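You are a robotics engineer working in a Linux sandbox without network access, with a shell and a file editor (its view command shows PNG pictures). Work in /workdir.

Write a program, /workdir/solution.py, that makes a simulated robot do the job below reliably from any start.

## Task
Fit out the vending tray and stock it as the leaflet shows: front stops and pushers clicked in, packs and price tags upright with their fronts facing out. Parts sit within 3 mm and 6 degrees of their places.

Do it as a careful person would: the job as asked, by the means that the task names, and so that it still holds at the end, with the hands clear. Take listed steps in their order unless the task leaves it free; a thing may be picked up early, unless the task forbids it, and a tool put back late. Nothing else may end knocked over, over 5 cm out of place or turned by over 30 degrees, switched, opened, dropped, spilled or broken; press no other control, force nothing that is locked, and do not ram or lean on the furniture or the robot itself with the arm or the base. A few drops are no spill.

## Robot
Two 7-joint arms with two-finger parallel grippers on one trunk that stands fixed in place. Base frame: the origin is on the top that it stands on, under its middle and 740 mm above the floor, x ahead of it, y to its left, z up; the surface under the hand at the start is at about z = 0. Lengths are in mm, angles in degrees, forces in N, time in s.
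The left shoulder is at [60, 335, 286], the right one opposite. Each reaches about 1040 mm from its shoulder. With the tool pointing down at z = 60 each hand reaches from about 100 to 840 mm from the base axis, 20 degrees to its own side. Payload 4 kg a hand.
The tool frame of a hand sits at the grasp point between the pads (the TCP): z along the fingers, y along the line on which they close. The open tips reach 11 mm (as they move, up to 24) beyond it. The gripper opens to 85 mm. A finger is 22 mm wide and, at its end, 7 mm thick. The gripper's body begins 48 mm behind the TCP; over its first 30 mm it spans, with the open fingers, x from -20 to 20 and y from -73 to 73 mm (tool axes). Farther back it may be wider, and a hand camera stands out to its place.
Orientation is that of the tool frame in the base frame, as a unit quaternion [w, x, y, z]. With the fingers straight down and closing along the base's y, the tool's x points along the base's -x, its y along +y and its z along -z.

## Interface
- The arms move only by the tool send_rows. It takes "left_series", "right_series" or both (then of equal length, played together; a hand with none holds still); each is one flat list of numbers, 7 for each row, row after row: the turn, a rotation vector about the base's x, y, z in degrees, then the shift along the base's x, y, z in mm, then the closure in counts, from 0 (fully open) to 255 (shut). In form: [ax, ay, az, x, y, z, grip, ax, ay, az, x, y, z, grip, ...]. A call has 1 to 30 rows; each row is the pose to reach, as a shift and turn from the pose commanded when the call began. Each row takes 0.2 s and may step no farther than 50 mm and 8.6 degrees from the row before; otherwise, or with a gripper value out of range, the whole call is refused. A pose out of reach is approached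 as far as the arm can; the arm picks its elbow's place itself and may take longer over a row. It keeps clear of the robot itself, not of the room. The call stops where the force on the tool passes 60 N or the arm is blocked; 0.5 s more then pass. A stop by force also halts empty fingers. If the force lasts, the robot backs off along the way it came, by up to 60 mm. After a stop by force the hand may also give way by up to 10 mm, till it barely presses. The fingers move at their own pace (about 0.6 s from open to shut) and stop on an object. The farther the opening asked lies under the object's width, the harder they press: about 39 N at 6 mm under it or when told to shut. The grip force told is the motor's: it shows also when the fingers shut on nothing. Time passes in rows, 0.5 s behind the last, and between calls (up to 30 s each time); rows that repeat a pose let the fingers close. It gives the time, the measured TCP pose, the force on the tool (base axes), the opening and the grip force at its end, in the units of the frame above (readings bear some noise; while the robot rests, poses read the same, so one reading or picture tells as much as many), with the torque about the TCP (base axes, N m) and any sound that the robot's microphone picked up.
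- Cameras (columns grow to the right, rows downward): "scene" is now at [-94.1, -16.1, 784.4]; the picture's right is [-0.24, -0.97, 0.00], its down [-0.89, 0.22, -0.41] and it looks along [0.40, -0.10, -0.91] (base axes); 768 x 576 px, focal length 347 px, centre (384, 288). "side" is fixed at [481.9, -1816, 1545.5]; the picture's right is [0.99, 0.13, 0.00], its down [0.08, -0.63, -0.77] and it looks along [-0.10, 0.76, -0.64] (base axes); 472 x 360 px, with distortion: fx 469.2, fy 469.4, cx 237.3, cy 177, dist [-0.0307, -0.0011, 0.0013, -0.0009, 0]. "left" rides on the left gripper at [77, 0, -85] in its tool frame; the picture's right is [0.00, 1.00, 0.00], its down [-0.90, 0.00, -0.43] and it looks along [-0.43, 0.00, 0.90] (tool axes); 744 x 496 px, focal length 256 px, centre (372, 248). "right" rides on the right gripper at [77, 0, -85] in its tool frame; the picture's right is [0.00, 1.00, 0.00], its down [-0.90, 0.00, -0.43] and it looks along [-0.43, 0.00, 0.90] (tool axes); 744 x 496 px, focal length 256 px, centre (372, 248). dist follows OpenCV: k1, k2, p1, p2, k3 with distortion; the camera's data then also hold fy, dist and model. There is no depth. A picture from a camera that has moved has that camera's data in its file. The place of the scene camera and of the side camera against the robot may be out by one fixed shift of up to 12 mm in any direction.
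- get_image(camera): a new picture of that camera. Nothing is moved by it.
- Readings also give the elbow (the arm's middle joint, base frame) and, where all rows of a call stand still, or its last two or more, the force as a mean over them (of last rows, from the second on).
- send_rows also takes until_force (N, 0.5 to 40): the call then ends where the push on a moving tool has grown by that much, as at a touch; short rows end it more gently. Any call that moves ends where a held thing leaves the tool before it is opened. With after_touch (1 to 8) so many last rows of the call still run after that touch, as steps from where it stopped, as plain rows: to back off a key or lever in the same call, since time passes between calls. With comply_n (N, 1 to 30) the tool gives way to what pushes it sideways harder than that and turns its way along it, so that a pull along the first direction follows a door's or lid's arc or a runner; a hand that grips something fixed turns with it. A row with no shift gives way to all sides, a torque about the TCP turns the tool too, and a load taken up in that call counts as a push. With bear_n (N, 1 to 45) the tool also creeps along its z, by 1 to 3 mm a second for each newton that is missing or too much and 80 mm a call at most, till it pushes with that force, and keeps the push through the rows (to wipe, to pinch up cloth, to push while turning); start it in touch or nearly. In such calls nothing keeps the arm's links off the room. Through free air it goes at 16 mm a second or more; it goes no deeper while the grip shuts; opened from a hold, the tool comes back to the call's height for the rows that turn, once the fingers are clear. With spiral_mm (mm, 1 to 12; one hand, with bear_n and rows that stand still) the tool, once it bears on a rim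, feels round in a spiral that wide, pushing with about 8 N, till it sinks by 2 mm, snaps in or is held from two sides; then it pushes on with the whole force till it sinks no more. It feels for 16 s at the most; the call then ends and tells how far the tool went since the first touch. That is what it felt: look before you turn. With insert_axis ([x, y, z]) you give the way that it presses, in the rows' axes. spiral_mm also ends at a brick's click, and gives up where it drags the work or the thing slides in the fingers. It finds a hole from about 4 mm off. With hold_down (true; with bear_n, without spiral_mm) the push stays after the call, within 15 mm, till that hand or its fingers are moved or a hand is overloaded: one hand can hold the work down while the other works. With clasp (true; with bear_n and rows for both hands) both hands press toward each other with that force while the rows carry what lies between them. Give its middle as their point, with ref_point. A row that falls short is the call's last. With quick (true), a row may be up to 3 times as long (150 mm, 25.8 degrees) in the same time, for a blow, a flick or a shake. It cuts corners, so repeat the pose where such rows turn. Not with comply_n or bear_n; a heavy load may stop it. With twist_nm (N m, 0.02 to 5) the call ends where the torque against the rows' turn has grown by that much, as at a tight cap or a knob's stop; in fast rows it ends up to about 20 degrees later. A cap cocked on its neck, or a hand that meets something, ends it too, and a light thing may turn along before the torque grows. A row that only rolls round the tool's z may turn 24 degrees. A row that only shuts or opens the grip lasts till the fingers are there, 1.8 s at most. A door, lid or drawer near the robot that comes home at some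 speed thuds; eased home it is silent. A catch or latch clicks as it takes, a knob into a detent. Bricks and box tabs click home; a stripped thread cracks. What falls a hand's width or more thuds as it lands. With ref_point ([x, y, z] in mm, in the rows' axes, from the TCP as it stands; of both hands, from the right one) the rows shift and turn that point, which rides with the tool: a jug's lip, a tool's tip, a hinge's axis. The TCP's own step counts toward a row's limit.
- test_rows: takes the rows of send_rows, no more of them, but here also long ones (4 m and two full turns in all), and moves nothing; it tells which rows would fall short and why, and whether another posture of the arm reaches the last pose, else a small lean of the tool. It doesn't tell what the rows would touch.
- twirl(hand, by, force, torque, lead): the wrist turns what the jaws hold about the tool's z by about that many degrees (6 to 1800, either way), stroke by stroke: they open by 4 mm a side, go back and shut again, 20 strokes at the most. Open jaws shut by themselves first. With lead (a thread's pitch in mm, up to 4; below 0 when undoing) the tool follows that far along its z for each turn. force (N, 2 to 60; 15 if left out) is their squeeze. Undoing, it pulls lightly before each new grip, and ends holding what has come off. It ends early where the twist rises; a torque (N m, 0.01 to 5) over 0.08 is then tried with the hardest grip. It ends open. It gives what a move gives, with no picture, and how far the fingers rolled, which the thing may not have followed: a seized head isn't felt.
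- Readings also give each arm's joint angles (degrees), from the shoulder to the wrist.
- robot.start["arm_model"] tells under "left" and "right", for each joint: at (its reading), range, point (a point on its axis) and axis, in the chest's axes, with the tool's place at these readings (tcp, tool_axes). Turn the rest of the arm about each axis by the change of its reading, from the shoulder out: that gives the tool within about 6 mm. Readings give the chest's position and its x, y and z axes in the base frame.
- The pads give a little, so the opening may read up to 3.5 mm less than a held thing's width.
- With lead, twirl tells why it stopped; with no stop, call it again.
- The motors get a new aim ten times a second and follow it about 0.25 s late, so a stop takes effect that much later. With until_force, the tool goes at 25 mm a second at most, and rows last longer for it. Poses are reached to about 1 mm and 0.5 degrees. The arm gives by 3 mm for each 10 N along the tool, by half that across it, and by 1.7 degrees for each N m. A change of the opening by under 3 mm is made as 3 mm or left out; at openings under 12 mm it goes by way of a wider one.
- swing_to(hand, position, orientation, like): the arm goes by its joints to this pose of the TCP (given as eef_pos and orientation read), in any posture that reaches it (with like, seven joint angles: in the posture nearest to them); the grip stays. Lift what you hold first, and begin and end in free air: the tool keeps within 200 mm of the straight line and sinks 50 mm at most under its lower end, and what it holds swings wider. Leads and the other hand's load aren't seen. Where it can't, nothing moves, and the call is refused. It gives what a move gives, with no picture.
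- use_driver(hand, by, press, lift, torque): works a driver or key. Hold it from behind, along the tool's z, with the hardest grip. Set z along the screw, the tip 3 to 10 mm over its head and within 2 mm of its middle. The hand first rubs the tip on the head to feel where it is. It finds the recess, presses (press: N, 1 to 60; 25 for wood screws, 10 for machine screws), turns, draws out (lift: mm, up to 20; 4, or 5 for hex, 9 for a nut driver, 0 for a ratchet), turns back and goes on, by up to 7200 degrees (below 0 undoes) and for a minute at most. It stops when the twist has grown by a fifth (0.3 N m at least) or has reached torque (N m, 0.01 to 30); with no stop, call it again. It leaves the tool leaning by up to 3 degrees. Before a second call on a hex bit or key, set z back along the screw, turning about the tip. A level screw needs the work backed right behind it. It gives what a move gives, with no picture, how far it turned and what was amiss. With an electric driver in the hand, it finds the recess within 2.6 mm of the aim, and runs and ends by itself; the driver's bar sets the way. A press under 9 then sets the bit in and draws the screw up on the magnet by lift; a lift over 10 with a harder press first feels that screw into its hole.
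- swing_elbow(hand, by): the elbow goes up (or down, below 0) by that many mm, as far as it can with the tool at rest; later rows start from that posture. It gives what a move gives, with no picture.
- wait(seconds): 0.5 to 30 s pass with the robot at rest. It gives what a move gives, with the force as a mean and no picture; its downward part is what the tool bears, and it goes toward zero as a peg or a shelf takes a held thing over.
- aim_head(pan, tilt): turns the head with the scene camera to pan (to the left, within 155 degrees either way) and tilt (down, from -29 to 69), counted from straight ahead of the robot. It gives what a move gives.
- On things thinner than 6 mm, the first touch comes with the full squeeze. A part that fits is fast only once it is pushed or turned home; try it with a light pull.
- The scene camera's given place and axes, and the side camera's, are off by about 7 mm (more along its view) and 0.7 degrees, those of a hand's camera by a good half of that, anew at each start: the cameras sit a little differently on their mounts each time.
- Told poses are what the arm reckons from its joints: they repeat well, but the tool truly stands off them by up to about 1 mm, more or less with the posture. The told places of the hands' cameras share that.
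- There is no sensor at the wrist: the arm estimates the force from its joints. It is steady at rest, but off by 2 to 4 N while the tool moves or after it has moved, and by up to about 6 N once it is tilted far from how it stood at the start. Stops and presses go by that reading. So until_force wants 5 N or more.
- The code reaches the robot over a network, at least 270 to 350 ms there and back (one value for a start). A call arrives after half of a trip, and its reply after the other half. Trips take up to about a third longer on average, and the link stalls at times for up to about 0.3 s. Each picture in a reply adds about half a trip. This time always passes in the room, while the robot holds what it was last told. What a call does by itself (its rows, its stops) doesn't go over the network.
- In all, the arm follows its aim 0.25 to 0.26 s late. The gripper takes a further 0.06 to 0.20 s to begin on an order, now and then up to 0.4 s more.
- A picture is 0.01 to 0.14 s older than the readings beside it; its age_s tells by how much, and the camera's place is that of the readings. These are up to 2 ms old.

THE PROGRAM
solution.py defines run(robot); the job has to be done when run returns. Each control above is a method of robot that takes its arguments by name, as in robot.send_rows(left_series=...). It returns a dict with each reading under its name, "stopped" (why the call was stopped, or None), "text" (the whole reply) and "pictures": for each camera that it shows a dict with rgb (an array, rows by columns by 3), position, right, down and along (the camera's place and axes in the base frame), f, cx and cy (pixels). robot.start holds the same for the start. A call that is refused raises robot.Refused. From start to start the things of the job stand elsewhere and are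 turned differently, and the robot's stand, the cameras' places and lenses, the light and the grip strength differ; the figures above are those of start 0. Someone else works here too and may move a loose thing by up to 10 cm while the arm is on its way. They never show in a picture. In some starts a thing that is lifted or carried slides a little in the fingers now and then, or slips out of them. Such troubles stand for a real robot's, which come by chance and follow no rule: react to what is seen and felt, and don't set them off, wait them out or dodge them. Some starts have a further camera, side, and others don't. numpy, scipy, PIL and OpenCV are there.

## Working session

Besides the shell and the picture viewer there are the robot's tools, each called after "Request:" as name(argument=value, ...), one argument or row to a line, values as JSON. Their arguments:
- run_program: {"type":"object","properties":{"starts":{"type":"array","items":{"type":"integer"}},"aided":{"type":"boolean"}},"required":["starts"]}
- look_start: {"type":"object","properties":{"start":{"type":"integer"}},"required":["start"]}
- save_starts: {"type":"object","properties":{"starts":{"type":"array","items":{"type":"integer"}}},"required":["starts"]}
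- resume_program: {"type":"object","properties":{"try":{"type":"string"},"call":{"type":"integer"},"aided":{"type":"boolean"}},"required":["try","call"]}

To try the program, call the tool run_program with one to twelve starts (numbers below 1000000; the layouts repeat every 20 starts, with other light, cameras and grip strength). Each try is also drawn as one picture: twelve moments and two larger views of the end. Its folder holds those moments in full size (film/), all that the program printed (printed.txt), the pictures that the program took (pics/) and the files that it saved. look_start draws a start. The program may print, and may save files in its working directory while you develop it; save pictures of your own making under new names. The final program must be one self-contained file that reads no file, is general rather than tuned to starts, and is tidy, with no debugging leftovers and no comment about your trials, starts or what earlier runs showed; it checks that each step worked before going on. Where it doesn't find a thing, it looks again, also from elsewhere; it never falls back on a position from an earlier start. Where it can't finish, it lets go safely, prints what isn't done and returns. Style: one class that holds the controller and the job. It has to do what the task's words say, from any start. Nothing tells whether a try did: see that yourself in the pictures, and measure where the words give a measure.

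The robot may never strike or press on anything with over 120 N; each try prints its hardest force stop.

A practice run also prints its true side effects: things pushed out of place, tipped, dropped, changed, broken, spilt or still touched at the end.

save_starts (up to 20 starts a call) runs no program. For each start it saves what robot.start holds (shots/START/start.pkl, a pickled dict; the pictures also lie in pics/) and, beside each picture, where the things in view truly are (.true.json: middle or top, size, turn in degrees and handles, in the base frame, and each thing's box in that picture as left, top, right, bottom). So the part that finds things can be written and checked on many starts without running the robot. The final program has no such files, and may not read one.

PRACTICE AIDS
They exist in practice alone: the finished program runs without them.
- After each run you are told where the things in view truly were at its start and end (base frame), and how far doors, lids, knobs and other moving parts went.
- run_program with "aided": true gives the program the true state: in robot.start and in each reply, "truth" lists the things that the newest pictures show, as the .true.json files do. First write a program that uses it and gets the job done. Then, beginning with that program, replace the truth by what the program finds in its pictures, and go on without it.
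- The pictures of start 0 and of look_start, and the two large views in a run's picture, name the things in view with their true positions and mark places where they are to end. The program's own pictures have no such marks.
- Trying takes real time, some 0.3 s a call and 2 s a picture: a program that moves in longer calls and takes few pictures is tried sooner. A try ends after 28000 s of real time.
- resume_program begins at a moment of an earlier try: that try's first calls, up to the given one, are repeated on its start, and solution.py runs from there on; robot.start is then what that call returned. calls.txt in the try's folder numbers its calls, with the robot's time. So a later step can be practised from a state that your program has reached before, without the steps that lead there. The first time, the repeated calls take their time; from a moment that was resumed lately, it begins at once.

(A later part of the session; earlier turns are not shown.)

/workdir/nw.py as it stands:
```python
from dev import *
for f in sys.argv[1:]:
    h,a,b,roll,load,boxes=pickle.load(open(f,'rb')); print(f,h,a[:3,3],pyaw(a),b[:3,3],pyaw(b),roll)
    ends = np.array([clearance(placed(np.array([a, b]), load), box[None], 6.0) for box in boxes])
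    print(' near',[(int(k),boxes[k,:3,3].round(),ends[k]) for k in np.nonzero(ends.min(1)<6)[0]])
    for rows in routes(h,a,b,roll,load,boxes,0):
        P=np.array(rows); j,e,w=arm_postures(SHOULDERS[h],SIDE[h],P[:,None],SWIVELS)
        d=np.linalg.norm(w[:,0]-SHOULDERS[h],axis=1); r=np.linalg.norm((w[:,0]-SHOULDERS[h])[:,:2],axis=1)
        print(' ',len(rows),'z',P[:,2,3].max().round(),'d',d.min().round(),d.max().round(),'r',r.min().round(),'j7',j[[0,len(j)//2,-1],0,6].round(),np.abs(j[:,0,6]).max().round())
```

```bash
cd /workdir; export OMP_NUM_THREADS=1; find /tmp -maxdepth 1 -name 'noway*' -mmin +30 -delete; python3 nw.py /tmp/noway*
```

```text
/tmp/noway10_2095.pkl left [ 444.99 -250.1   117.1 ] -6.458531621601918e-15 [ 235.51 -120.04  166.1 ] 179.93058304473027 -59.40184756320025
 near []
  29 z 202.0 d 523.0 736.0 r 488.0 j7 [-59.  18. 102.] 102.0
  29 z 202.0 d 523.0 736.0 r 488.0 j7 [-59.  18. 102.] 102.0
  29 z 202.0 d 523.0 736.0 r 488.0 j7 [-59.  18. 102.] 102.0
  29 z 202.0 d 523.0 736.0 r 488.0 j7 [-59.  19. 102.] 102.0
/tmp/noway12_1709.pkl left [ 303.72 -300.96  124.1 ] 176.08123344299955 [474.87 189.78 124.1 ] -120.00000000000001 111.16064397793821
 near []
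  23 z 259.0 d 464.0 737.0 r 440.0 j7 [112. 102.  89.] 115.0
  23 z 259.0 d 464.0 737.0 r 440.0 j7 [112. 102.  89.] 115.0
  27 z 359.0 d 464.0 781.0 r 440.0 j7 [112. 104.  89.] 115.0
  27 z 359.0 d 464.0 781.0 r 440.0 j7 [112. 104.  89.] 115.0
/tmp/noway17_1780.pkl left [ 404.76 -279.86  117.1 ] 60.00000000000001 [235.27  70.07 166.1 ] 0.0767380940835442 -123.16093900833357
 near []
  16 z 202.0 d 370.0 740.0 r 318.0 j7 [-123. -100.  -70.] 123.0
  16 z 202.0 d 370.0 740.0 r 318.0 j7 [-123.  -99.  -70.] 123.0
  16 z 202.0 d 370.0 740.0 r 318.0 j7 [-123.  -97.  -70.] 123.0
  16 z 202.0 d 370.0 740.0 r 318.0 j7 [-123.  -95.  -70.] 123.0
```

```bash
cd /workdir; wc -l src/*.py; tail -n 30 /tmp/o1.txt /tmp/o2.txt
```

```text
  136 src/a_geom.py
  257 src/b_shapes.py
  205 src/c_vision.py
  371 src/d_parts.py
  219 src/e_plan.py
  725 src/f_job.py
 1913 total
==> /tmp/o1.txt <==
## 8 [335.  50.] 12 worst (np.float64(9.7554291280064), 'right', array([ 359., -546.,  290.])) 154
The tray is fitted out and stocked.
    [l-1.0] di:l [l-1.0] di:l [l-1.0] di:l [lH5.3] di:r [r0.0] fr:r [r0.8] fr:r ASIDE [r0.7/15] [r0.0] fr:r [l-0.8] pu:l [l-0.8] pu:l [lH5.0] pu:r [r-0.7] [r-0.7] pr:r [r-0.7] [r-0.7] pr:r [r-0.7] [r-0.7] pr:r [r-0.4] [r-0.8] sm:r [l-0.4] [l-0.4] sm:l [l-0.8] [l-0.8] sm:l [l-0.4] [l-0.3] sm:l [l-0.8] [l-0.7] la:l | worst (np.float64(6.7668078274269), 'right', array([ 286., -186.,  174.])) j7 154 rows 2301 133s
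## 10 [285. -50.] 12 worst (np.float64(7.73466950847974), 'right', array([ 405., -342.,  275.])) 162
HIGH blue front stop [179. 277.  -0.] 30 left  4.5 reach 0.5 0.3 pick 0.9 hold 1.0 seatgrasp 1.4 total 2.1 w 3 [ 6.  1. 26.] any 0.5
HIGH purple small pack [ 173. -340.   -0.] 13 left  3.9 reach 0.0 0.1 pick 0.2 hold 0.6 seatgrasp 2.7 total 2.8 w 50.0 [-3.  0. 67.] any 0.6
HIGH purple small pack [ 285. -370.    0.] 60 left  3.6 reach 0.1 0.2 pick 0.3 hold 0.6 seatgrasp 2.7 total 2.8 w 50.0 [-3.  0. 67.] any 0.3
NOWAY left seat [ 445. -250.  117.] [ 236. -120.  166.] 0
teal small pack at x -49, y -70: no clear way for the left hand
The tray is fitted out and stocked.
    [l-1.0] di:l [l-0.8] di:l [l-0.7] di:l [l-0.6] di:l [r0.6] fr:r [l3.0/30] fr:l/30 [rH6.4] fr:l [l-0.8] pu:l [l-0.8] pu:l [r-0.3] pu:r [r-0.7] [r-0.7] pr:r [r-0.6] [r-0.6] pr:r [l-0.7] [l-0.7] pr:l [l-0.4] [l-0.8] sm:l [l2.5/15] [l2.6/15] sm:l/15 [l-0.8] [l-0.3] sm:l ASIDE [l-0.7/15] [l-0.0] sm:l short short short short UNWIND short [r0.5] sm:r [r-0.8] [r-0.8] la:r | worst (np.float64(-2.9569951797826715), 'left', array([261., 468., 229.])) j7 162 rows 2494 147s
## 12 [235. -50.] 12 worst (np.float64(6.896108880243249), 'right', array([ 366., -492.,  290.])) 163
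HIGH orange pusher [135. 238.  -0.] 17 left  3.8 reach 0.6 0.3 pick 0.9 hold 0.8 seatgrasp 1.5 total 1.9 w 4.0 [-10.   1.  45.] any 1.4
HIGH purple price tag [ 363. -125.    4.] 0 right  4.1 reach 0.0 0.0 pick 0.4 hold 1.0 seatgrasp 1.5 total 1.9 w 4 [ 0.  1. 28.] any 0.3
NOWAY left put_down [ 304. -301.  124.] [475. 190. 124.] 0
purple small pack at x -22, y 70: no clear way for the left hand
HIGH teal small pack [ 161. -324.   -0.] 33 left  3.7 reach 0.0 0.0 pick 0.1 hold 0.6 seatgrasp 2.7 total 2.8 w 50.0 [-3.  0. 67.] any 0.5
The tray is fitted out and stocked.
    [l-0.9] di:l [l-0.4/15] di:l/15 [l-0.4/15] di:l/15 [l-0.4/15] di:l/15 [r0.3] fr:r [r0.5] fr:r [rH6.3/25] fr:l [l-0.8] pu:l [l2.6/30] pu:l/30 [rH6.1/30] pu:l [r2.4/30] [r2.4/30] pr:r/30 [r0.8] [r0.8] pr:r [l-0.5] [l-0.5] pr:l [l-0.7] short short short short UNWIND [l-0.8] sm:l ASIDE [l-0.6/15] [l-0.4] sm:l [l-0.8] [l-0.8] sm:l [l2.5/15] [l-0.2] sm:l [r-0.6] [r-0.7] la:r | worst (np.float64(7.11605999917276), 'right', array([156., -50., 205.])) j7 163 rows 2417 140s

==> /tmp/o2.txt <==
## 1 [334.  -0.] 12 worst (np.float64(13.842858214858339), 'right', array([ 395., -105.,  323.])) 163
HIGH blue front stop [296. 405.   0.] 7 left  3.8 reach 1.4 0.3 pick 0.9 hold 0.5 seatgrasp 0.4 total 1.9 w 3 [ 6. -1. 25.] any 1.2
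The tray is fitted out and stocked.
    [l-1.0] di:l [l-1.0] di:l [l-1.0] di:l [l-0.9] di:l [r0.0] fr:r [r0.0] fr:r [l2.4/15] fr:l/15 [l-0.8] pu:l [l-0.6] pu:l [lH4.8/15] pu:r [r-0.7] [r-0.7] pr:r [r-0.7] [r-0.7] pr:r [rH6.3] [rH5.5] pr:l [l-0.8] [l-0.8] [l-0.8] sm:l [r-0.1] sm:r [r-0.8] [r-0.8] sm:r [r-0.4] [r-0.4] sm:r [r-0.8] [r-0.8] la:r | worst (np.float64(3.4834979817955753), 'right', array([ 334., -320.,  209.])) j7 163 rows 2267 135s
## 2 [ 335. -100.] 12 worst (np.float64(-0.6753240283664788), 'right', array([ 338., -380.,  275.])) 161
HIGH orange pusher [ 127. -514.   12.] -69 right H 8.9 reach 1.0 0.9 pick 1.9 hold 1.3 seatgrasp 33.2 total inf w 40.0 [3. 0. 3.] any 2.6
HIGH purple small pack [ 197. -388.   -0.] 38 left  4.3 reach 0.3 0.7 pick 0.6 hold 0.6 seatgrasp 2.7 total 2.8 w 50.0 [-3.  0. 67.] any 0.9
The tray is fitted out and stocked.
    [l-1.0] di:l [l-1.0] di:l [l-1.0] di:l [lH5.1] di:r [r0.0] fr:r [r0.3] fr:r [rH6.6] fr:l [l-0.8] pu:l [l-0.1] pu:l [rH7.6/45] pu:l [l-0.7] [l-0.7] pr:l [l-0.7] [l-0.7] pr:l [l-0.7] [l-0.7] pr:l [l-0.8] [l-0.8] sm:l [l3.0/15] [r1.8/15] sm:r/15 [r-0.7] [r-0.7] sm:r ASIDE [r-0.8] [r-0.1] sm:r [r-0.7] [r-0.7] la:r | worst (np.float64(0.7008573701332287), 'right', array([ 339., -422.,  277.])) j7 161 rows 2265 127s
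## 3 [ 285. -150.] 11 worst (np.float64(7.496096338977592), 'left', array([236.,  41., 275.])) 165
HIGH purple small pack [ 197. -377.   -0.] -100 left  4.1 reach 0.0 0.0 pick 2.2 hold 0.2 seatgrasp 1.4 total 1.5 w 50.0 [-0.  0. 64.] any 1.1
HIGH teal small pack [ 226. -465.   -0.] -24 right  4.3 reach 0.2 0.0 pick 0.2 hold 0.6 seatgrasp 2.7 total 3.2 w 50.0 [-3.  0. 67.] any 0.6
HIGH teal small pack [ 325. -470.    0.] 0 right  3.8 reach 0.0 0.0 pick 0.1 hold 0.6 seatgrasp 2.7 total 3.2 w 50.0 [-3.  0. 67.] any 0.2
The tray is fitted out and stocked.
    [l-1.0] di:l [l-1.0] di:l [l-1.0] di:l [l-0.6] di:l [l2.1/15] fr:l/15 [rH6.2] fr:l [rH6.2] fr:l [l-0.7] pu:l [r-0.6] pu:r ASIDE [r0.0/15] [r0.1/15] pu:r/15 [r-0.1] [r-0.1] pr:r [l-0.7] [l-0.7] pr:l [l-0.7] [l-0.7] pr:l [l2.9/15] [r-0.8] sm:r ASIDE [r0.3/45] [r-0.4] sm:r [r0.8/15] [r0.8/15] sm:r/15 [r3.0/15] [r2.8/15] sm:r/15 [r0.0] [r0.0] la:r | worst (np.float64(-0.30757494990872486), 'left', array([273., 479., 232.])) j7 165 rows 2544 132s
## 7 [ 335. -100.] 12 worst (np.float64(-0.5982475710926626), 'right', array([ 338., -380.,  275.])) 161
The tray is fitted out and stocked.
    [l-1.0] di:l [l-1.0] di:l [l-1.0] di:l [lH5.1] di:r [r0.0] fr:r [r1.1/15] fr:r/15 [rH6.2] fr:l [l-0.8] pu:l [r-0.8] pu:r [l0.2/15] pu:l/15 [l-0.7] [l-0.7] pr:l [l-0.7] [l-0.7] pr:l [l-0.7] [l-0.7] pr:l [l-0.7] [l-0.8] sm:l [l1.7/15] [l-0.4] sm:l [r-0.7] [r-0.7] sm:r [r-0.1] [r-0.1] sm:r [r-0.8] [r-0.8] la:r | worst (np.float64(0.7717354054821985), 'right', array([ 340., -422.,  277.])) j7 161 rows 2359 133s
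```

```bash
cd /workdir; cat src/a_geom.py src/b_shapes.py
```

```text
"""Fits out the vending tray and stocks it as the leaflet shows.

Lengths are in mm and angles in degrees; a pose is a 4 x 4 matrix. A part's frame has its origin in
the middle of its underside, x along the lanes (its front faces -x) and z up. The tray's frame lies
on the table under the middle of the three stripes.
"""
import contextlib
import itertools
from types import SimpleNamespace as Record

import cv2
import numpy as np
from scipy.ndimage import percentile_filter
from scipy.optimize import least_squares
from scipy.spatial import ConvexHull
from scipy.spatial.transform import Rotation

SIDE = {"left": 1, "right": -1}
OTHER = {"left": "right", "right": "left"}
X, Y, Z = np.eye(3)


# ---------------------------------------------------------------- poses

def turn(axis, degrees):
    """Pose (or stack of poses) that turns about the x, y or z axis."""
    angle = np.radians(np.asarray(degrees, float))
    i, j = {"x": (1, 2), "y": (2, 0), "z": (0, 1)}[axis]
    pose = np.tile(np.eye(4), angle.shape + (1, 1))
    pose[..., i, i] = pose[..., j, j] = np.cos(angle)
    pose[..., j, i] = np.sin(angle)
    pose[..., i, j] = -np.sin(angle)
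    return pose


def shift(x=0.0, y=0.0, z=0.0):
    pose = np.eye(4)
    pose[:3, 3] = x, y, z
    return pose


def small_move(move):
    """Pose from a shift and a rotation vector."""
    pose = shift(*move[:3])
    pose[:3, :3] = cv2.Rodrigues(np.radians(np.asarray(move[3:6], float)))[0]
    return pose


def inverse(pose):
    return np.linalg.inv(pose)


def apply(pose, points):
    return np.asarray(points, float) @ pose[:3, :3].T + pose[:3, 3]


def unit(vectors):
    return vectors / (np.linalg.norm(vectors, axis=-1, keepdims=True) + 1e-12)


def wrap(degrees):
    return (degrees + 180.0) % 360.0 - 180.0


def turn_between(a, b):
    """Rotation vector, about the base's axes, that takes pose a to pose b."""
    return Rotation.from_matrix(b[:3, :3] @ a[:3, :3].T).as_rotvec(degrees=True)


def apart(a, b):
    """Distance and angle between two poses."""
    return np.linalg.norm(a[:3, 3] - b[:3, 3]), np.linalg.norm(turn_between(a, b))


def akin(poses, pose, distance, angle):
    """Which of the poses lie within this distance, seen from above, and this angle of a pose."""
    return ((np.linalg.norm((poses - pose)[:, :2, 3], axis=1) < distance)
            & (np.sum(poses[:, :3, :3] * pose[:3, :3], (1, 2)) > 1 + 2 * np.cos(np.radians(angle))))


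def between(a, b, share):
    pose = small_move(np.r_[0, 0, 0, share * turn_between(a, b)]) @ a
    pose[:3, 3] = a[:3, 3] + share * (b[:3, 3] - a[:3, 3])
    return pose


def raised(pose, height):
    return shift(z=height) @ pose


def pointing_down(x, y, z, yaw=0.0):
    """Tool pose with the fingers straight down; at yaw 0 the hand camera looks forward."""
    return shift(x, y, z) @ turn("z", yaw) @ turn("y", 180)


# ---------------------------------------------------------------- arm

UPPER_ARM, FOREARM, HAND_LENGTH = 421.0, 314.5, 309.5
SWIVELS = np.array([10.0, -5.0, 25.0, -20.0, 40.0, 55.0])


def euler_zyz(pose):
    return (np.degrees(np.arctan2(pose[..., 1, 2], pose[..., 0, 2])),
            np.degrees(np.arccos(np.clip(pose[..., 2, 2], -1, 1))),
            np.degrees(np.arctan2(pose[..., 2, 1], -pose[..., 2, 0])))


def arm_postures(shoulder, side, tool, swivel):
    """Joint angles, elbow and wrist for tool poses; swivel leans the elbow outward from upright."""
    wrist = tool[..., :3, 3] - HAND_LENGTH * tool[..., :3, 2]
    line = wrist - shoulder
    span = np.linalg.norm(line, axis=-1)
    at_shoulder, at_wrist = (
        np.degrees(np.arccos(np.clip((a * a + span ** 2 - b * b) / (2 * a * span), -1, 1)))
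        for a, b in ((UPPER_ARM, FOREARM), (FOREARM, UPPER_ARM)))
    plane = (turn("z", np.degrees(np.arctan2(line[..., 1], line[..., 0])))
             @ turn("y", -np.degrees(np.arcsin(line[..., 2] / span))) @ turn("x", -side * swivel))
    upper = plane @ turn("y", 90 - at_shoulder)
    j1, j2, j3 = euler_zyz(upper)
    back = np.where(np.abs(j3) > 90, 180.0, 0.0)
    j1, j2, j3 = wrap(j1 + back), np.where(back > 0, -j2, j2), wrap(j3 + back)
    j5, j6, j7 = euler_zyz(np.swapaxes(plane @ turn("y", 90 + at_wrist), -1, -2) @ tool)
    joints = np.stack(np.broadcast_arrays(
        -side * j1, j2, side * j3, at_shoulder + at_wrist, side * j5, j6, side * wrap(j7 + 180)), -1)
    elbow = shoulder + UPPER_ARM * upper[..., :3, 2]
    return joints, elbow, np.broadcast_to(wrist, elbow.shape)


def strain(joints, swivel):
    """How awkward postures are; infinite where a joint is at or near its end."""
    room = np.stack([170 - np.abs(joints[..., 0]), 115 - np.abs(joints[..., 1]),
                     2 * (141 - joints[..., 3]), joints[..., 3] - 20, 160 - np.abs(joints[..., 4]),
                     2 * (111 - joints[..., 5]), 2 * (joints[..., 5] - 12),
                     168 - np.abs(joints[..., 6])], -1)
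    cost = ((swivel - 10) / 45) ** 2 + np.sum(np.clip(1 - room / 25, 0, 1) ** 2, -1)
    return np.where(room.min(-1) > 0, cost, np.inf)


# ---------------------------------------------------------------- shapes

CORNERS = np.array(list(itertools.product((-1.0, 1.0), repeat=3)))
CIRCLE = turn("z", np.arange(0, 360, 36))[:, :3, 0]
NO_BOXES = np.zeros((0, 4, 4))


def block(x, y, z, pose=np.eye(4)):
    """A box from three (low, high) spans, as its middle pose with the half sizes in the last row."""
    spans = np.array([x, y, z], float)
    box = pose @ shift(*spans.mean(1))
    box[3, :3] = np.abs(spans[:, 1] - spans[:, 0]) / 2
    return box


def placed(pose, boxes):
    """Boxes moved by a pose; a stack of poses gives a stack of sets."""
    pose = np.asarray(pose)[..., None, :, :]
    moved = np.broadcast_to(boxes, np.broadcast_shapes(pose.shape, boxes.shape)).copy()
    moved[..., :3, :] = pose[..., :3, :3] @ boxes[..., :3, :]
    moved[..., :3, 3] += pose[..., :3, 3]
    return moved


def grown(boxes, margin):
    boxes = boxes.copy()
    boxes[..., 3, :3] += margin
    return boxes


def corners(boxes):
    local = CORNERS * boxes[..., None, 3, :3]
    return local @ np.swapaxes(boxes[..., :3, :3], -1, -2) + boxes[..., None, :3, 3]


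def box_distance(points, boxes):
    """Distance of each point to each box; negative inside."""
    local = np.einsum("...mi,mij->...mj", points[..., None, :] - boxes[:, :3, 3], boxes[:, :3, :3])
    out = np.abs(local) - boxes[:, 3, :3]
    return np.linalg.norm(np.maximum(out, 0), axis=-1) + np.minimum(out.max(-1), 0)


def clearance(moving, fixed, enough=30.0):
    """Least gap, by separating axes, from each of a stack of box sets to a fixed set of boxes."""
    sets = moving.reshape(-1, *moving.shape[-3:])
    gaps = np.full(len(sets), enough)
    rough = box_distance(sets[..., :3, 3], fixed) - np.linalg.norm(sets[..., 3, :3], axis=-1)[..., None]
    which, i, j = np.nonzero(rough < enough)
    if len(which):
        a, b = sets[which, i], fixed[j]
        axes_a, axes_b = np.swapaxes(a[:, :3, :3], 1, 2), np.swapaxes(b[:, :3, :3], 1, 2)
        across = np.cross(axes_a[:, :, None], axes_b[:, None]).reshape(-1, 9, 3)
        axes = np.concatenate([axes_a, axes_b, unit(across)], 1)
        gap = (np.abs(axes @ (a[:, :3, 3:] - b[:, :3, 3:]))
               - np.abs(axes @ a[:, :3, :3]) @ a[:, 3, :3, None]
               - np.abs(axes @ b[:, :3, :3]) @ b[:, 3, :3, None])[..., 0]
        gap[np.linalg.norm(axes, axis=-1) < 0.5] = -np.inf
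        np.minimum.at(gaps, which, gap.max(1))
    return gaps.reshape(moving.shape[:-3])


def box_hits(origin, rays, boxes):
    """Distance along each ray to the first box that it meets."""
    middles = boxes[:, :3, 3] - origin
    miss = np.sum(middles ** 2, 1) - np.maximum(rays @ middles.T, 0) ** 2
    depth = np.full(len(rays), np.inf)
    for box in boxes[np.any(miss < np.sum(boxes[:, 3, :3] ** 2, 1), 0)]:
        start, way = (origin - box[:3, 3]) @ box[:3, :3], box[:3, :3].T @ rays.T + 1e-12
        a, b = (-box[3, :3] - start)[:, None] / way, (box[3, :3] - start)[:, None] / way
        near, far = np.minimum(a, b).max(0), np.maximum(a, b).min(0)
        depth = np.where((near < far) & (near > 0), np.minimum(near, depth), depth)
    return depth


def solid(points):
    """Convex piece: its planes, and its faces as rings of corners."""
    points = np.asarray(points, float)
    planes = np.unique(ConvexHull(points).equations.round(6) + 0.0, axis=0)
    faces = []
    for plane in planes:
        face = points[np.abs(points @ plane[:3] + plane[3]) < 1e-3]
        spokes = face - face.mean(0)
        faces.append(face[np.argsort(np.arctan2(np.cross(spokes[0], spokes) @ plane[:3],
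                                                spokes @ spokes[0]))])
    return Record(points=points, planes=planes, faces=faces)


def prism(outline, half_width):
    return solid([(x, y, z) for x, z in outline for y in (-half_width, half_width)])


def slab(x, half_width, z):
    return prism([(x[0], z[0]), (x[1], z[0]), (x[1], z[1]), (x[0], z[1])], half_width)


def inside(pieces, points):
    return np.any([np.all(points @ p.planes[:, :3].T + p.planes[:, 3] < 0, -1) for p in pieces], 0)


def piece_hits(origin, rays, pieces):
    """Distance along each ray to the first piece that it meets, and the normal of the face met."""
    depth, normal = np.full(len(rays), np.inf), np.zeros((len(rays), 3))
    for piece in pieces:
        slope = piece.planes[:, :3] @ rays.T + 1e-12
        reach = -(piece.planes[:, :3] @ origin + piece.planes[:, 3])[:, None] / slope
        entries = np.where(slope < 0, reach, -np.inf)
        near = entries.max(0)
        first = (near < np.where(slope > 0, reach, np.inf).min(0)) & (near < depth) & (near > 0)
        depth[first], normal[first] = near[first], piece.planes[entries[:, first].argmax(0), :3]
    return depth, normal


def edge_samples(pieces, spacing):
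    """Points along the real edges of a union of convex pieces, with their directions."""
    found = {}
    ring = np.radians(np.arange(11.0, 360.0, 22.5))[:, None]
    for face in (face for piece in pieces for face in piece.faces):
        for a, b in zip(face, np.roll(face, 1, 0)):
            count = max(3, int(np.linalg.norm(b - a) / spacing))
            along = unit(b - a)
            u = unit(np.cross(along, Z if abs(along[2]) < 0.9 else X))
            around = 0.2 * (np.cos(ring) * u + np.sin(ring) * np.cross(along, u))
            for point in a + (b - a) * ((np.arange(count) + 1.0) / (count + 1))[:, None]:
                if inside(pieces, point + around).sum() not in (8, 16):
                    found[tuple(point.round(1))] = np.r_[point, along]
    return np.array(list(found.values()))


def resting_poses(pieces):
    """The poses in which a shape rests on a level top, upright first."""
    points = np.vstack([piece.points for piece in pieces])
    centre = np.average([piece.points.mean(0) for piece in pieces], 0,
                        [ConvexHull(piece.points).volume for piece in pieces])
    hull, poses = solid(points[ConvexHull(points).vertices]), []
    for plane in sorted(hull.planes, key=lambda plane: plane[2]):
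        height = -(centre @ plane[:3] + plane[3])
        if np.all(hull.planes[:, :3] @ (centre + height * plane[:3]) + hull.planes[:, 3] < 1e-3):
            pose = np.eye(4)
            pose[:3, :3] = Rotation.align_vectors([-Z], [plane[:3]])[0].as_matrix()
            spread = apply(pose, points)
            low, high = spread.min(0), spread.max(0)
            poses.append(shift(*-(low + high)[:2] / 2, -low[2]) @ pose)
    return poses


def shape(name, pieces, holes=(), spacing=3.0, plate=False, rounding=0.0):
    """A kind of part. `alike` are the poses that leave its form unchanged; rounded edges show a little inside."""
    points = np.vstack([piece.points for piece in pieces])
    low, high = points.min(0), points.max(0)
    middle = (low + high) / 2
    shown = [solid(middle + (piece.points - middle) * (1 - 2 * rounding / (high - low))) for piece in pieces]
    edges = [edge_samples(shown, spacing)]
    for hole in holes:
        edges.append(np.c_[hole + 3 * CIRCLE, np.cross(Z, CIRCLE)])
    flips = [shift(*middle) @ flip @ shift(*-middle)
             for flip in (np.eye(4), turn("z", 180), turn("x", 180), turn("y", 180))]
    alike = [flip for flip in flips if np.linalg.norm(
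        apply(flip, points)[:, None] - points, axis=-1).min(1).max() < 1e-3]
    rests = []
    for pose in resting_poses(pieces):
        tall = apply(pose, points)[:, 2].max()
        known = any(np.allclose((pose @ flip)[2, :3], rest[2, :3], atol=1e-3)
                    for flip in alike for rest in rests)
        if not known and not (plate and rests and tall > 10):
            rests.append(pose)
    boxes = np.array([block(*np.c_[p.points.min(0), p.points.max(0)]) for p in pieces])
    return Record(name=name, pieces=shown, points=points, size=high - low, middle=middle,
                  edges=np.vstack(edges), holes=np.array(holes), alike=alike, rests=rests, boxes=boxes)


DIVIDER = shape("divider", [prism([(-81.5, 0), (81.5, 0), (81.5, 28), (69.5, 40), (-69.5, 40),
                                   (-81.5, 28)], 2)], spacing=4.0, plate=True)
STOP = shape("front stop", [slab((-7, 7), 25, (0, 6)), slab((4, 7), 25, (6, 30))],
             [(-1.5, y, z) for y in (-13, 13) for z in (0, 6)])
PUSHER = shape("pusher", [slab((-12.5, 12.5), 20, (0, 6)), slab((-12.5, -8.5), 20, (6, 50)),
                          prism([(-8.5, 6), (10.5, 6), (-8.5, 30)], 2)],
               [(4.5, y, z) for y in (-13, 13) for z in (0, 6)])
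TAG = shape("price tag", [slab((-2, 2), 21, (0, 32))], plate=True)
SMALL_PACK = shape("small pack", [slab((-12.5, 12.5), 25, (0, 74))], spacing=4.0, rounding=0.45)
LARGE_PACK = shape("large pack", [slab((-25, 25), 34, (0, 105))], spacing=5.0, rounding=0.45)
PACKS = SMALL_PACK, LARGE_PACK


def tip_reach(gap):
    """How far the finger tips reach beyond the TCP at this opening."""
    return np.interp(gap, (12, 25, 40, 50, 60, 70, 85), (24.1, 23.7, 22.6, 21.1, 19.1, 16.4, 11.0))


def limb(a, b, half):
    """Box between two points."""
    pose = shift(*a)
    pose[:3, :3] = Rotation.align_vectors([np.subtract(b, a)], [Z])[0].as_matrix()
    return block((-half, half), (-half, half), (0, np.linalg.norm(np.subtract(b, a))), pose)


def link(a, b, half_x, half_thick):
    """Box between two (y, z) points of the tool frame."""
    along = np.subtract(b, a)
    pose = shift(0, *a) @ turn("x", np.degrees(np.arctan2(along[1], along[0])))
    return block((-half_x, half_x), (-4, np.hypot(*along) + 4), (-half_thick, half_thick), pose)


def gripper_boxes(gap):
    """The hand in the tool frame: the two pads first, the camera and the wrist last."""
    y, z = gap / 2, tip_reach(gap)
    knuckle = np.interp(gap, (0, 50, 85), (56, 61, 62)), np.interp(gap, (0, 50, 85), (-64, -75, -87))
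    finger = np.array([block((-11, 11), (y, y + 7), (z - 38, z)),
                       block((-8, 8), (y + 7, y + 11), (z - 38, z - 6)),
                       block((-14, 14), (y + 1, y + 17), (z - 50, z - 30)),
                       block((-14, 14), (y + 10, y + 31), (z - 57, z - 42)),
                       link((y + 8, z - 45), (13, -77), 20, 6),
                       link((y + 26, z - 51), knuckle, 14, 6)])
    fingers = np.stack([finger, placed(turn("z", 180), finger)], 1).reshape(-1, 4, 4)
    return np.concatenate([fingers, [
        block((-20, 20), (-25, 25), (-80, -62)), block((-20, 20), (-66, 66), (-95, -72)),
        block((-38, 38), (-40, 40), (-145, -80)), block((38, 100), (-22, 22), (-125, -80)),
        block((-46, 85), (-47, 47), (-200, -142)), block((-48, 48), (-48, 48), (-360, -200))]])


# ---------------------------------------------------------------- the tray and what is fixed round it

PLATE = 12.0
LANES = {"purple": 70.0, "red": 0.0, "teal": -70.0}
TRAY_BOXES = np.array([
    block((-113, 84), (-154, 154), (0, 4)), block((-107, 79), (-138, 138), (0, PLATE)),
    block((-94, -80.3), (-138, 138), (0, 26)), block((64, 78), (-138, 138), (0, 26))]
    + [block((-105.4, -95.4), (y - 24, y + 24), (0, 26)) for y in LANES.values()]
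    + [block((x - 2.5, x + 2.5), (y + side - 2.5, y + side + 2.5), (0, 20))
       for x in (-73.2, 10.2) for y in LANES.values() for side in (-13, 13)])
RACK, HOLDER = shift(63.6, 260), shift(128.6)
WALL = block((465, 565), (-1000, 1000), (0, 1000))
BENCH_BOXES = np.array(
    [WALL, block((-58, 58), (-67, 67), (0, 4), RACK), block((-10.5, 10.5), (-114, 114), (0, 4), HOLDER)]
    + [block((x - 5, x + 5), (-67, 67), (0, 17), RACK) for x in (-53, 53)]
    + [block((-5.5, 5.5), (y - 24, y + 24), (0, 14), HOLDER) for y in (-75, 0, 75)])
LEAFLET_BOXES = np.array([block((-6, 8), (-215, 215), (0, 302), turn("y", 30)),
                          block((-8, 6), (-215, 215), (0, 302), shift(297) @ turn("y", -30))])

SHOULDERS = {hand: np.array([60.0, 335.0 * side, 286.0]) for hand, side in SIDE.items()}
TABLE = block((-400, 900), (-900, 900), (-200, 0))
BODY_BOXES = np.array(
    [block((-48, 48), (-48, 48), (0, 90)), block((-50, 72), (-28, 28), (70, 170)),
     limb((0, 0, 150), (-140, 0, 800), 25)]
    + [block((-46, 46), (-46, 46), (0, 330), shift(*shoulder[:2])) for shoulder in SHOULDERS.values()])

# What is printed on fronts, backs and sides: kind, middle from the top, half width and half height.
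PACK_FRONTS = {
    "purple": [("text", 0.87, 0.9, 0.08), ("oval", 0.38, 0.6, 0.2), ("oval", 0.70, 0.93, 0.125)],
    "teal": [("text", 0.32, 0.7, 0.04), ("text", 0.88, 0.9, 0.05), ("panel", 0.145, 0.9, 0.115),
             ("oval", 0.585, 0.62, 0.21)],
    "red": [("text", 0.89, 0.9, 0.06), ("oval", 0.39, 0.61, 0.2), ("panel", 0.705, 0.92, 0.105)]}
PACK_BACK = [("text", 0.13, 0.6, 0.05), ("text", 0.59, 0.7, 0.04), ("panel", 0.37, 0.8, 0.16),
             ("panel", 0.78, 0.6, 0.12)]
PACK_SIDES = [("panel", 0.375, 2, 0.125)]
TAG_FRONT = [("text", 0.12, 0.9, 0.12), ("panel", 0.42, 0.88, 0.2)]
```

```bash
cd /workdir; cat src/c_vision.py
```

```text
# ---------------------------------------------------------------- pictures

HUES = {"orange": (19, 8, 0.40, 2), "red": (358, 9, 0.36, 2), "purple": (267, 20, 0.28, 2),
        "teal": (187, 11, 0.38, 2), "blue": (200, 25, 0.10, 0.47)}  # hue, width, saturation span


def ramp(value, low, high):
    return np.clip((value - low) / (high - low), 0, 1)


def camera_pose(picture):
    pose = shift(*picture["position"])
    axes = np.array([picture["right"], picture["down"], picture["along"]], float).T
    pose[:3, :3] = Rotation.from_matrix(axes).as_matrix()
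    return pose


def make_view(picture):
    """A picture with its colour cast taken out, and its camera."""
    rgb = cv2.GaussianBlur(np.asarray(picture["rgb"], np.float32), (0, 0), 0.7) + 2
    light = rgb.mean(2)
    usable = (light > 0.6 * np.percentile(light, 70)) & (rgb.max(2) < 252)
    tints = (rgb / light[..., None])[usable][::7]
    cast = np.median(tints, 0)
    cast = np.median(tints[np.abs(tints - cast).max(1) < 0.06], 0)
    gain = 1 / (cast * np.median(light[usable]))
    rgb = (rgb * gain).astype(np.float32)
    told = camera_pose(picture)
    return Record(rgb=rgb, light=rgb.mean(2), ceiling=257 * gain.mean(), told=told, camera=told, focal=float(picture["f"]),
                  centre=np.array([picture["cx"], picture["cy"]]) - 0.5, maps={},
                  blind=np.zeros(light.shape, bool), screens=np.zeros((0, 4, 4)))


def project(view, points):
    local = (np.asarray(points, float) - view.camera[:3, 3]) @ view.camera[:3, :3]
    return local[..., :2] / np.maximum(local[..., 2:], 1.0) * view.focal + view.centre


def back_project(view, pixels, height):
    """Where the rays of these pixels meet the level plane at this height."""
    pixels = np.asarray(pixels, float)
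    rays = np.concatenate([(pixels - view.centre) / view.focal, np.ones(pixels.shape[:-1] + (1,))], -1)
    rays = rays @ view.camera[:3, :3].T
    return view.camera[:3, 3] + rays * (height - view.camera[2, 3]) / np.minimum(rays[..., 2:], -1e-3)


def in_frame(view, pixels, margin=4):
    return np.all((pixels > margin) & (pixels < np.array(view.light.shape[::-1]) - 1 - margin), -1)


def read(image, pixels):
    """Values of an image at a table of (column, row) places."""
    if not pixels.size:
        return np.zeros(pixels.shape[:2] + image.shape[2:])
    return cv2.remap(image, pixels.astype(np.float32), None, cv2.INTER_LINEAR, borderMode=cv2.BORDER_REPLICATE)


def fill(image, outline, value=1):
    points = np.round(np.clip(outline, -2e4, 2e4) * 8).astype(np.int32)
    cv2.fillConvexPoly(image, cv2.convexHull(points), value, shift=3)


def box_mask(view, boxes):
    """The pixels that these boxes cover."""
    mask = np.zeros(view.light.shape, np.uint8)
    for points in corners(boxes):
        depth = (points - view.camera[:3, 3]) @ view.camera[:3, 2] - 15
        front, behind = depth > 0, depth <= 0
        if front.any():
            share = (depth[front, None] / (depth[front, None] - depth[behind]))[..., None]
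            cuts = points[front, None] + share * (points[behind] - points[front, None])
            fill(mask, project(view, np.vstack([points[front], cuts.reshape(-1, 3)])))
    return mask > 0


def level_grid(centre, half, step, height):
    """Points of a level square; rows run along x and columns along y."""
    line = np.arange(-int(half / step), int(half / step) + 1) * step
    x, y = np.meshgrid(centre[0] + line, centre[1] + line, indexing="ij")
    return np.stack([x, y, np.full_like(x, height)], -1)


def rectify(view, image, grid):
    pixels = project(view, grid).astype(np.float32)
    return cv2.remap(image, pixels[..., 0], pixels[..., 1], cv2.INTER_LINEAR)


def strongest_edge(strength, offsets, width):
    """Place and strength of the best edge in each profile, the near ones preferred."""
    peak = np.zeros_like(strength, bool)
    peak[:, 1:-1] = (strength[:, 1:-1] >= strength[:, :-2]) & (strength[:, 1:-1] > strength[:, 2:])
    worth = np.sqrt(np.maximum(strength, 0)) * peak * np.exp(-0.5 * (offsets / width) ** 2)
    k = np.clip(worth.argmax(1), 1, len(offsets) - 2)
    rows = np.arange(len(k))
    a, b, c = strength[rows, k - 1], strength[rows, k], strength[rows, k + 1]
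    fine = np.clip(0.5 * (a - c) / np.minimum(a - 2 * b + c, -1e-9), -0.5, 0.5)
    return offsets[k] + fine * (offsets[1] - offsets[0]), b * peak[rows, k]


def image_normals(view, points, tangents):
    pixels = project(view, points)
    along = unit(project(view, points + 0.5 * tangents) - pixels)
    return pixels, np.stack([-along[:, 1], along[:, 0]], -1), along


def profiles(image, pixels, normals, along, reach):
    """Image values across each edge point, smoothed along the edge."""
    offsets = np.arange(-reach - 1.0, reach + 1.01, 0.5)
    places = pixels[:, None] + offsets[:, None] * normals[:, None]
    return offsets, sum(read(image, places + k * along[:, None]) for k in (-1.2, 0, 1.2)) / 3


def unseen(view, points, pixels, normals, boxes, margin=2.0):
    """Which edge points lie out of the picture, or behind or just beside one of the boxes."""
    origin = view.camera[:3, 3]
    depth = np.linalg.norm(points - origin, axis=1)
    beside = normals @ view.camera[:3, :2].T * (margin * depth / view.focal)[:, None]
    hidden = ~in_frame(view, pixels)
    for side in (-1, 1):
        hidden |= box_hits(origin, unit(points + side * beside - origin), boxes) < depth - 2.5
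    return hidden


# ---------------------------------------------------------------- finding the tray

def borders(x, y, z, counts):
    """Points round a dark level rectangle, each with the direction from dark to bright."""
    along_x, along_y = (np.linspace(*span, count + 2)[1:-1] for span, count in zip((x, y), counts))
    return ([(u, y[k], z, 0, 2 * k - 1, 0) for k in (0, 1) for u in along_x]
            + [(x[k], v, z, 2 * k - 1, 0, 0) for k in (0, 1) for v in along_y])


STRIPES = np.array([row for y in LANES.values() for row in borders((-58, 58), (y - 3, y + 3), PLATE, (20, 4))])
FRAME = np.array(borders((-112.5, 83.5), (-154, 154), 3, (20, 30)))


def match_tray(view, centre, reach, yaws, step):
    """Best match of the tray's pattern of dark and bright round a place: (score, pose)."""
    grid = level_grid(centre, reach + 190, step, PLATE)
    light = rectify(view, np.minimum(view.light, 1.3) * ~view.blind, grid)
    seen = rectify(view, (~view.blind).astype(np.float32), grid)
    light += (1 - seen) * 0.8
    cells, best = level_grid((0, 0), 190, step, 0), (-1.0, None)
    for yaw in yaws:
        x, y = np.moveaxis(apply(turn("z", -yaw), cells), -1, 0)[:2]
        frame = (np.abs(x + 14) < 98) & (np.abs(y) < 154)
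        plate = (np.abs(x + 8) < 72) & (np.abs(y) < 138)
        stripes = (np.abs(x) < 58) & (np.abs(np.abs(np.abs(y) - 35) - 35) < 3)
        pattern = (1.0 - (frame & ~plate) - 2.0 * stripes).astype(np.float32)
        score = cv2.matchTemplate(light, pattern, cv2.TM_CCOEFF_NORMED)
        _, top, _, (column, row) = cv2.minMaxLoc(score)
        if top > best[0]:
            place = grid[row + len(cells) // 2, column + len(cells) // 2]
            best = top, shift(*place[:2]) @ turn("z", yaw)
    return best


def line_edges(view, lines, pose, reach, boxes):
    """Where this view shows these border points: the points, their pixels and image normals."""
    points, outward = apply(pose, lines[:, :3]), lines[:, 3:] @ pose[:3, :3].T
    pixels, normals, along = image_normals(view, points, np.cross(outward, Z))
    normals *= np.sign(np.sum((project(view, points + outward) - pixels) * normals, 1))[:, None]
    offsets, values = profiles(view.light, pixels, normals, along, reach)
    offset, strength = strongest_edge(np.gradient(values, axis=1), offsets, reach)
    good = (strength > 0.03) & ~unseen(view, points, pixels, normals, np.concatenate([view.screens, boxes]), 4.0)
    return lines[good, :3], (pixels + offset[:, None] * normals)[good], normals[good]


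def misfit(view, pose, edges):
    points, pixels, normals = edges[:3]
    return np.sum((project(view, apply(pose, points)) - pixels) * normals, 1)


def fit_lines(view, lines, pose, spread, boxes=NO_BOXES, reaches=(4, 2)):
    """A pose by the borders in one view, the borders seen, and how many of them fit."""
    move, edges = np.zeros(6), None
    for reach in reaches:
        edges = line_edges(view, lines, pose @ small_move(move), reach, boxes)
        move = least_squares(lambda m: np.r_[misfit(view, pose @ small_move(m), edges), m / spread],
                             move, loss="soft_l1", f_scale=0.5).x
    pose = pose @ small_move(move)
    return pose, edges, int(np.sum(np.abs(misfit(view, pose, edges)) < 0.7))


def calibrate(sightings, tray):
    """Solves for the tray's place and each camera's true place on its mount."""
    hands = sorted({view.hand for view, _ in sightings})

    def unpack(x):
        mounts = {hand: small_move(x[3 + 6 * k:9 + 6 * k]) for k, hand in enumerate(hands)}
        return tray @ shift(x[0], x[1]) @ turn("z", x[2]), mounts, x[3 + 6 * len(hands):].reshape(-1, 6)

    def errors(x):
        pose, mounts, slack = unpack(x)
        parts = [(slack / [0.4, 0.4, 0.4, 0.05, 0.05, 0.08]).ravel(),
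                 x[3:3 + 6 * len(hands)] / np.tile([8, 8, 8, 1, 1, 1], len(hands))]
        for (view, edges), own in zip(sightings, slack):
            camera = view.told @ mounts[view.hand] @ small_move(own)
            parts.append(misfit(Record(camera=camera, focal=view.focal, centre=view.centre), pose, edges))
        return np.concatenate(parts)

    x = least_squares(errors, np.zeros(3 + 6 * (len(hands) + len(sightings)))).x
    return unpack(least_squares(errors, x, loss="soft_l1").x)[:2]
```

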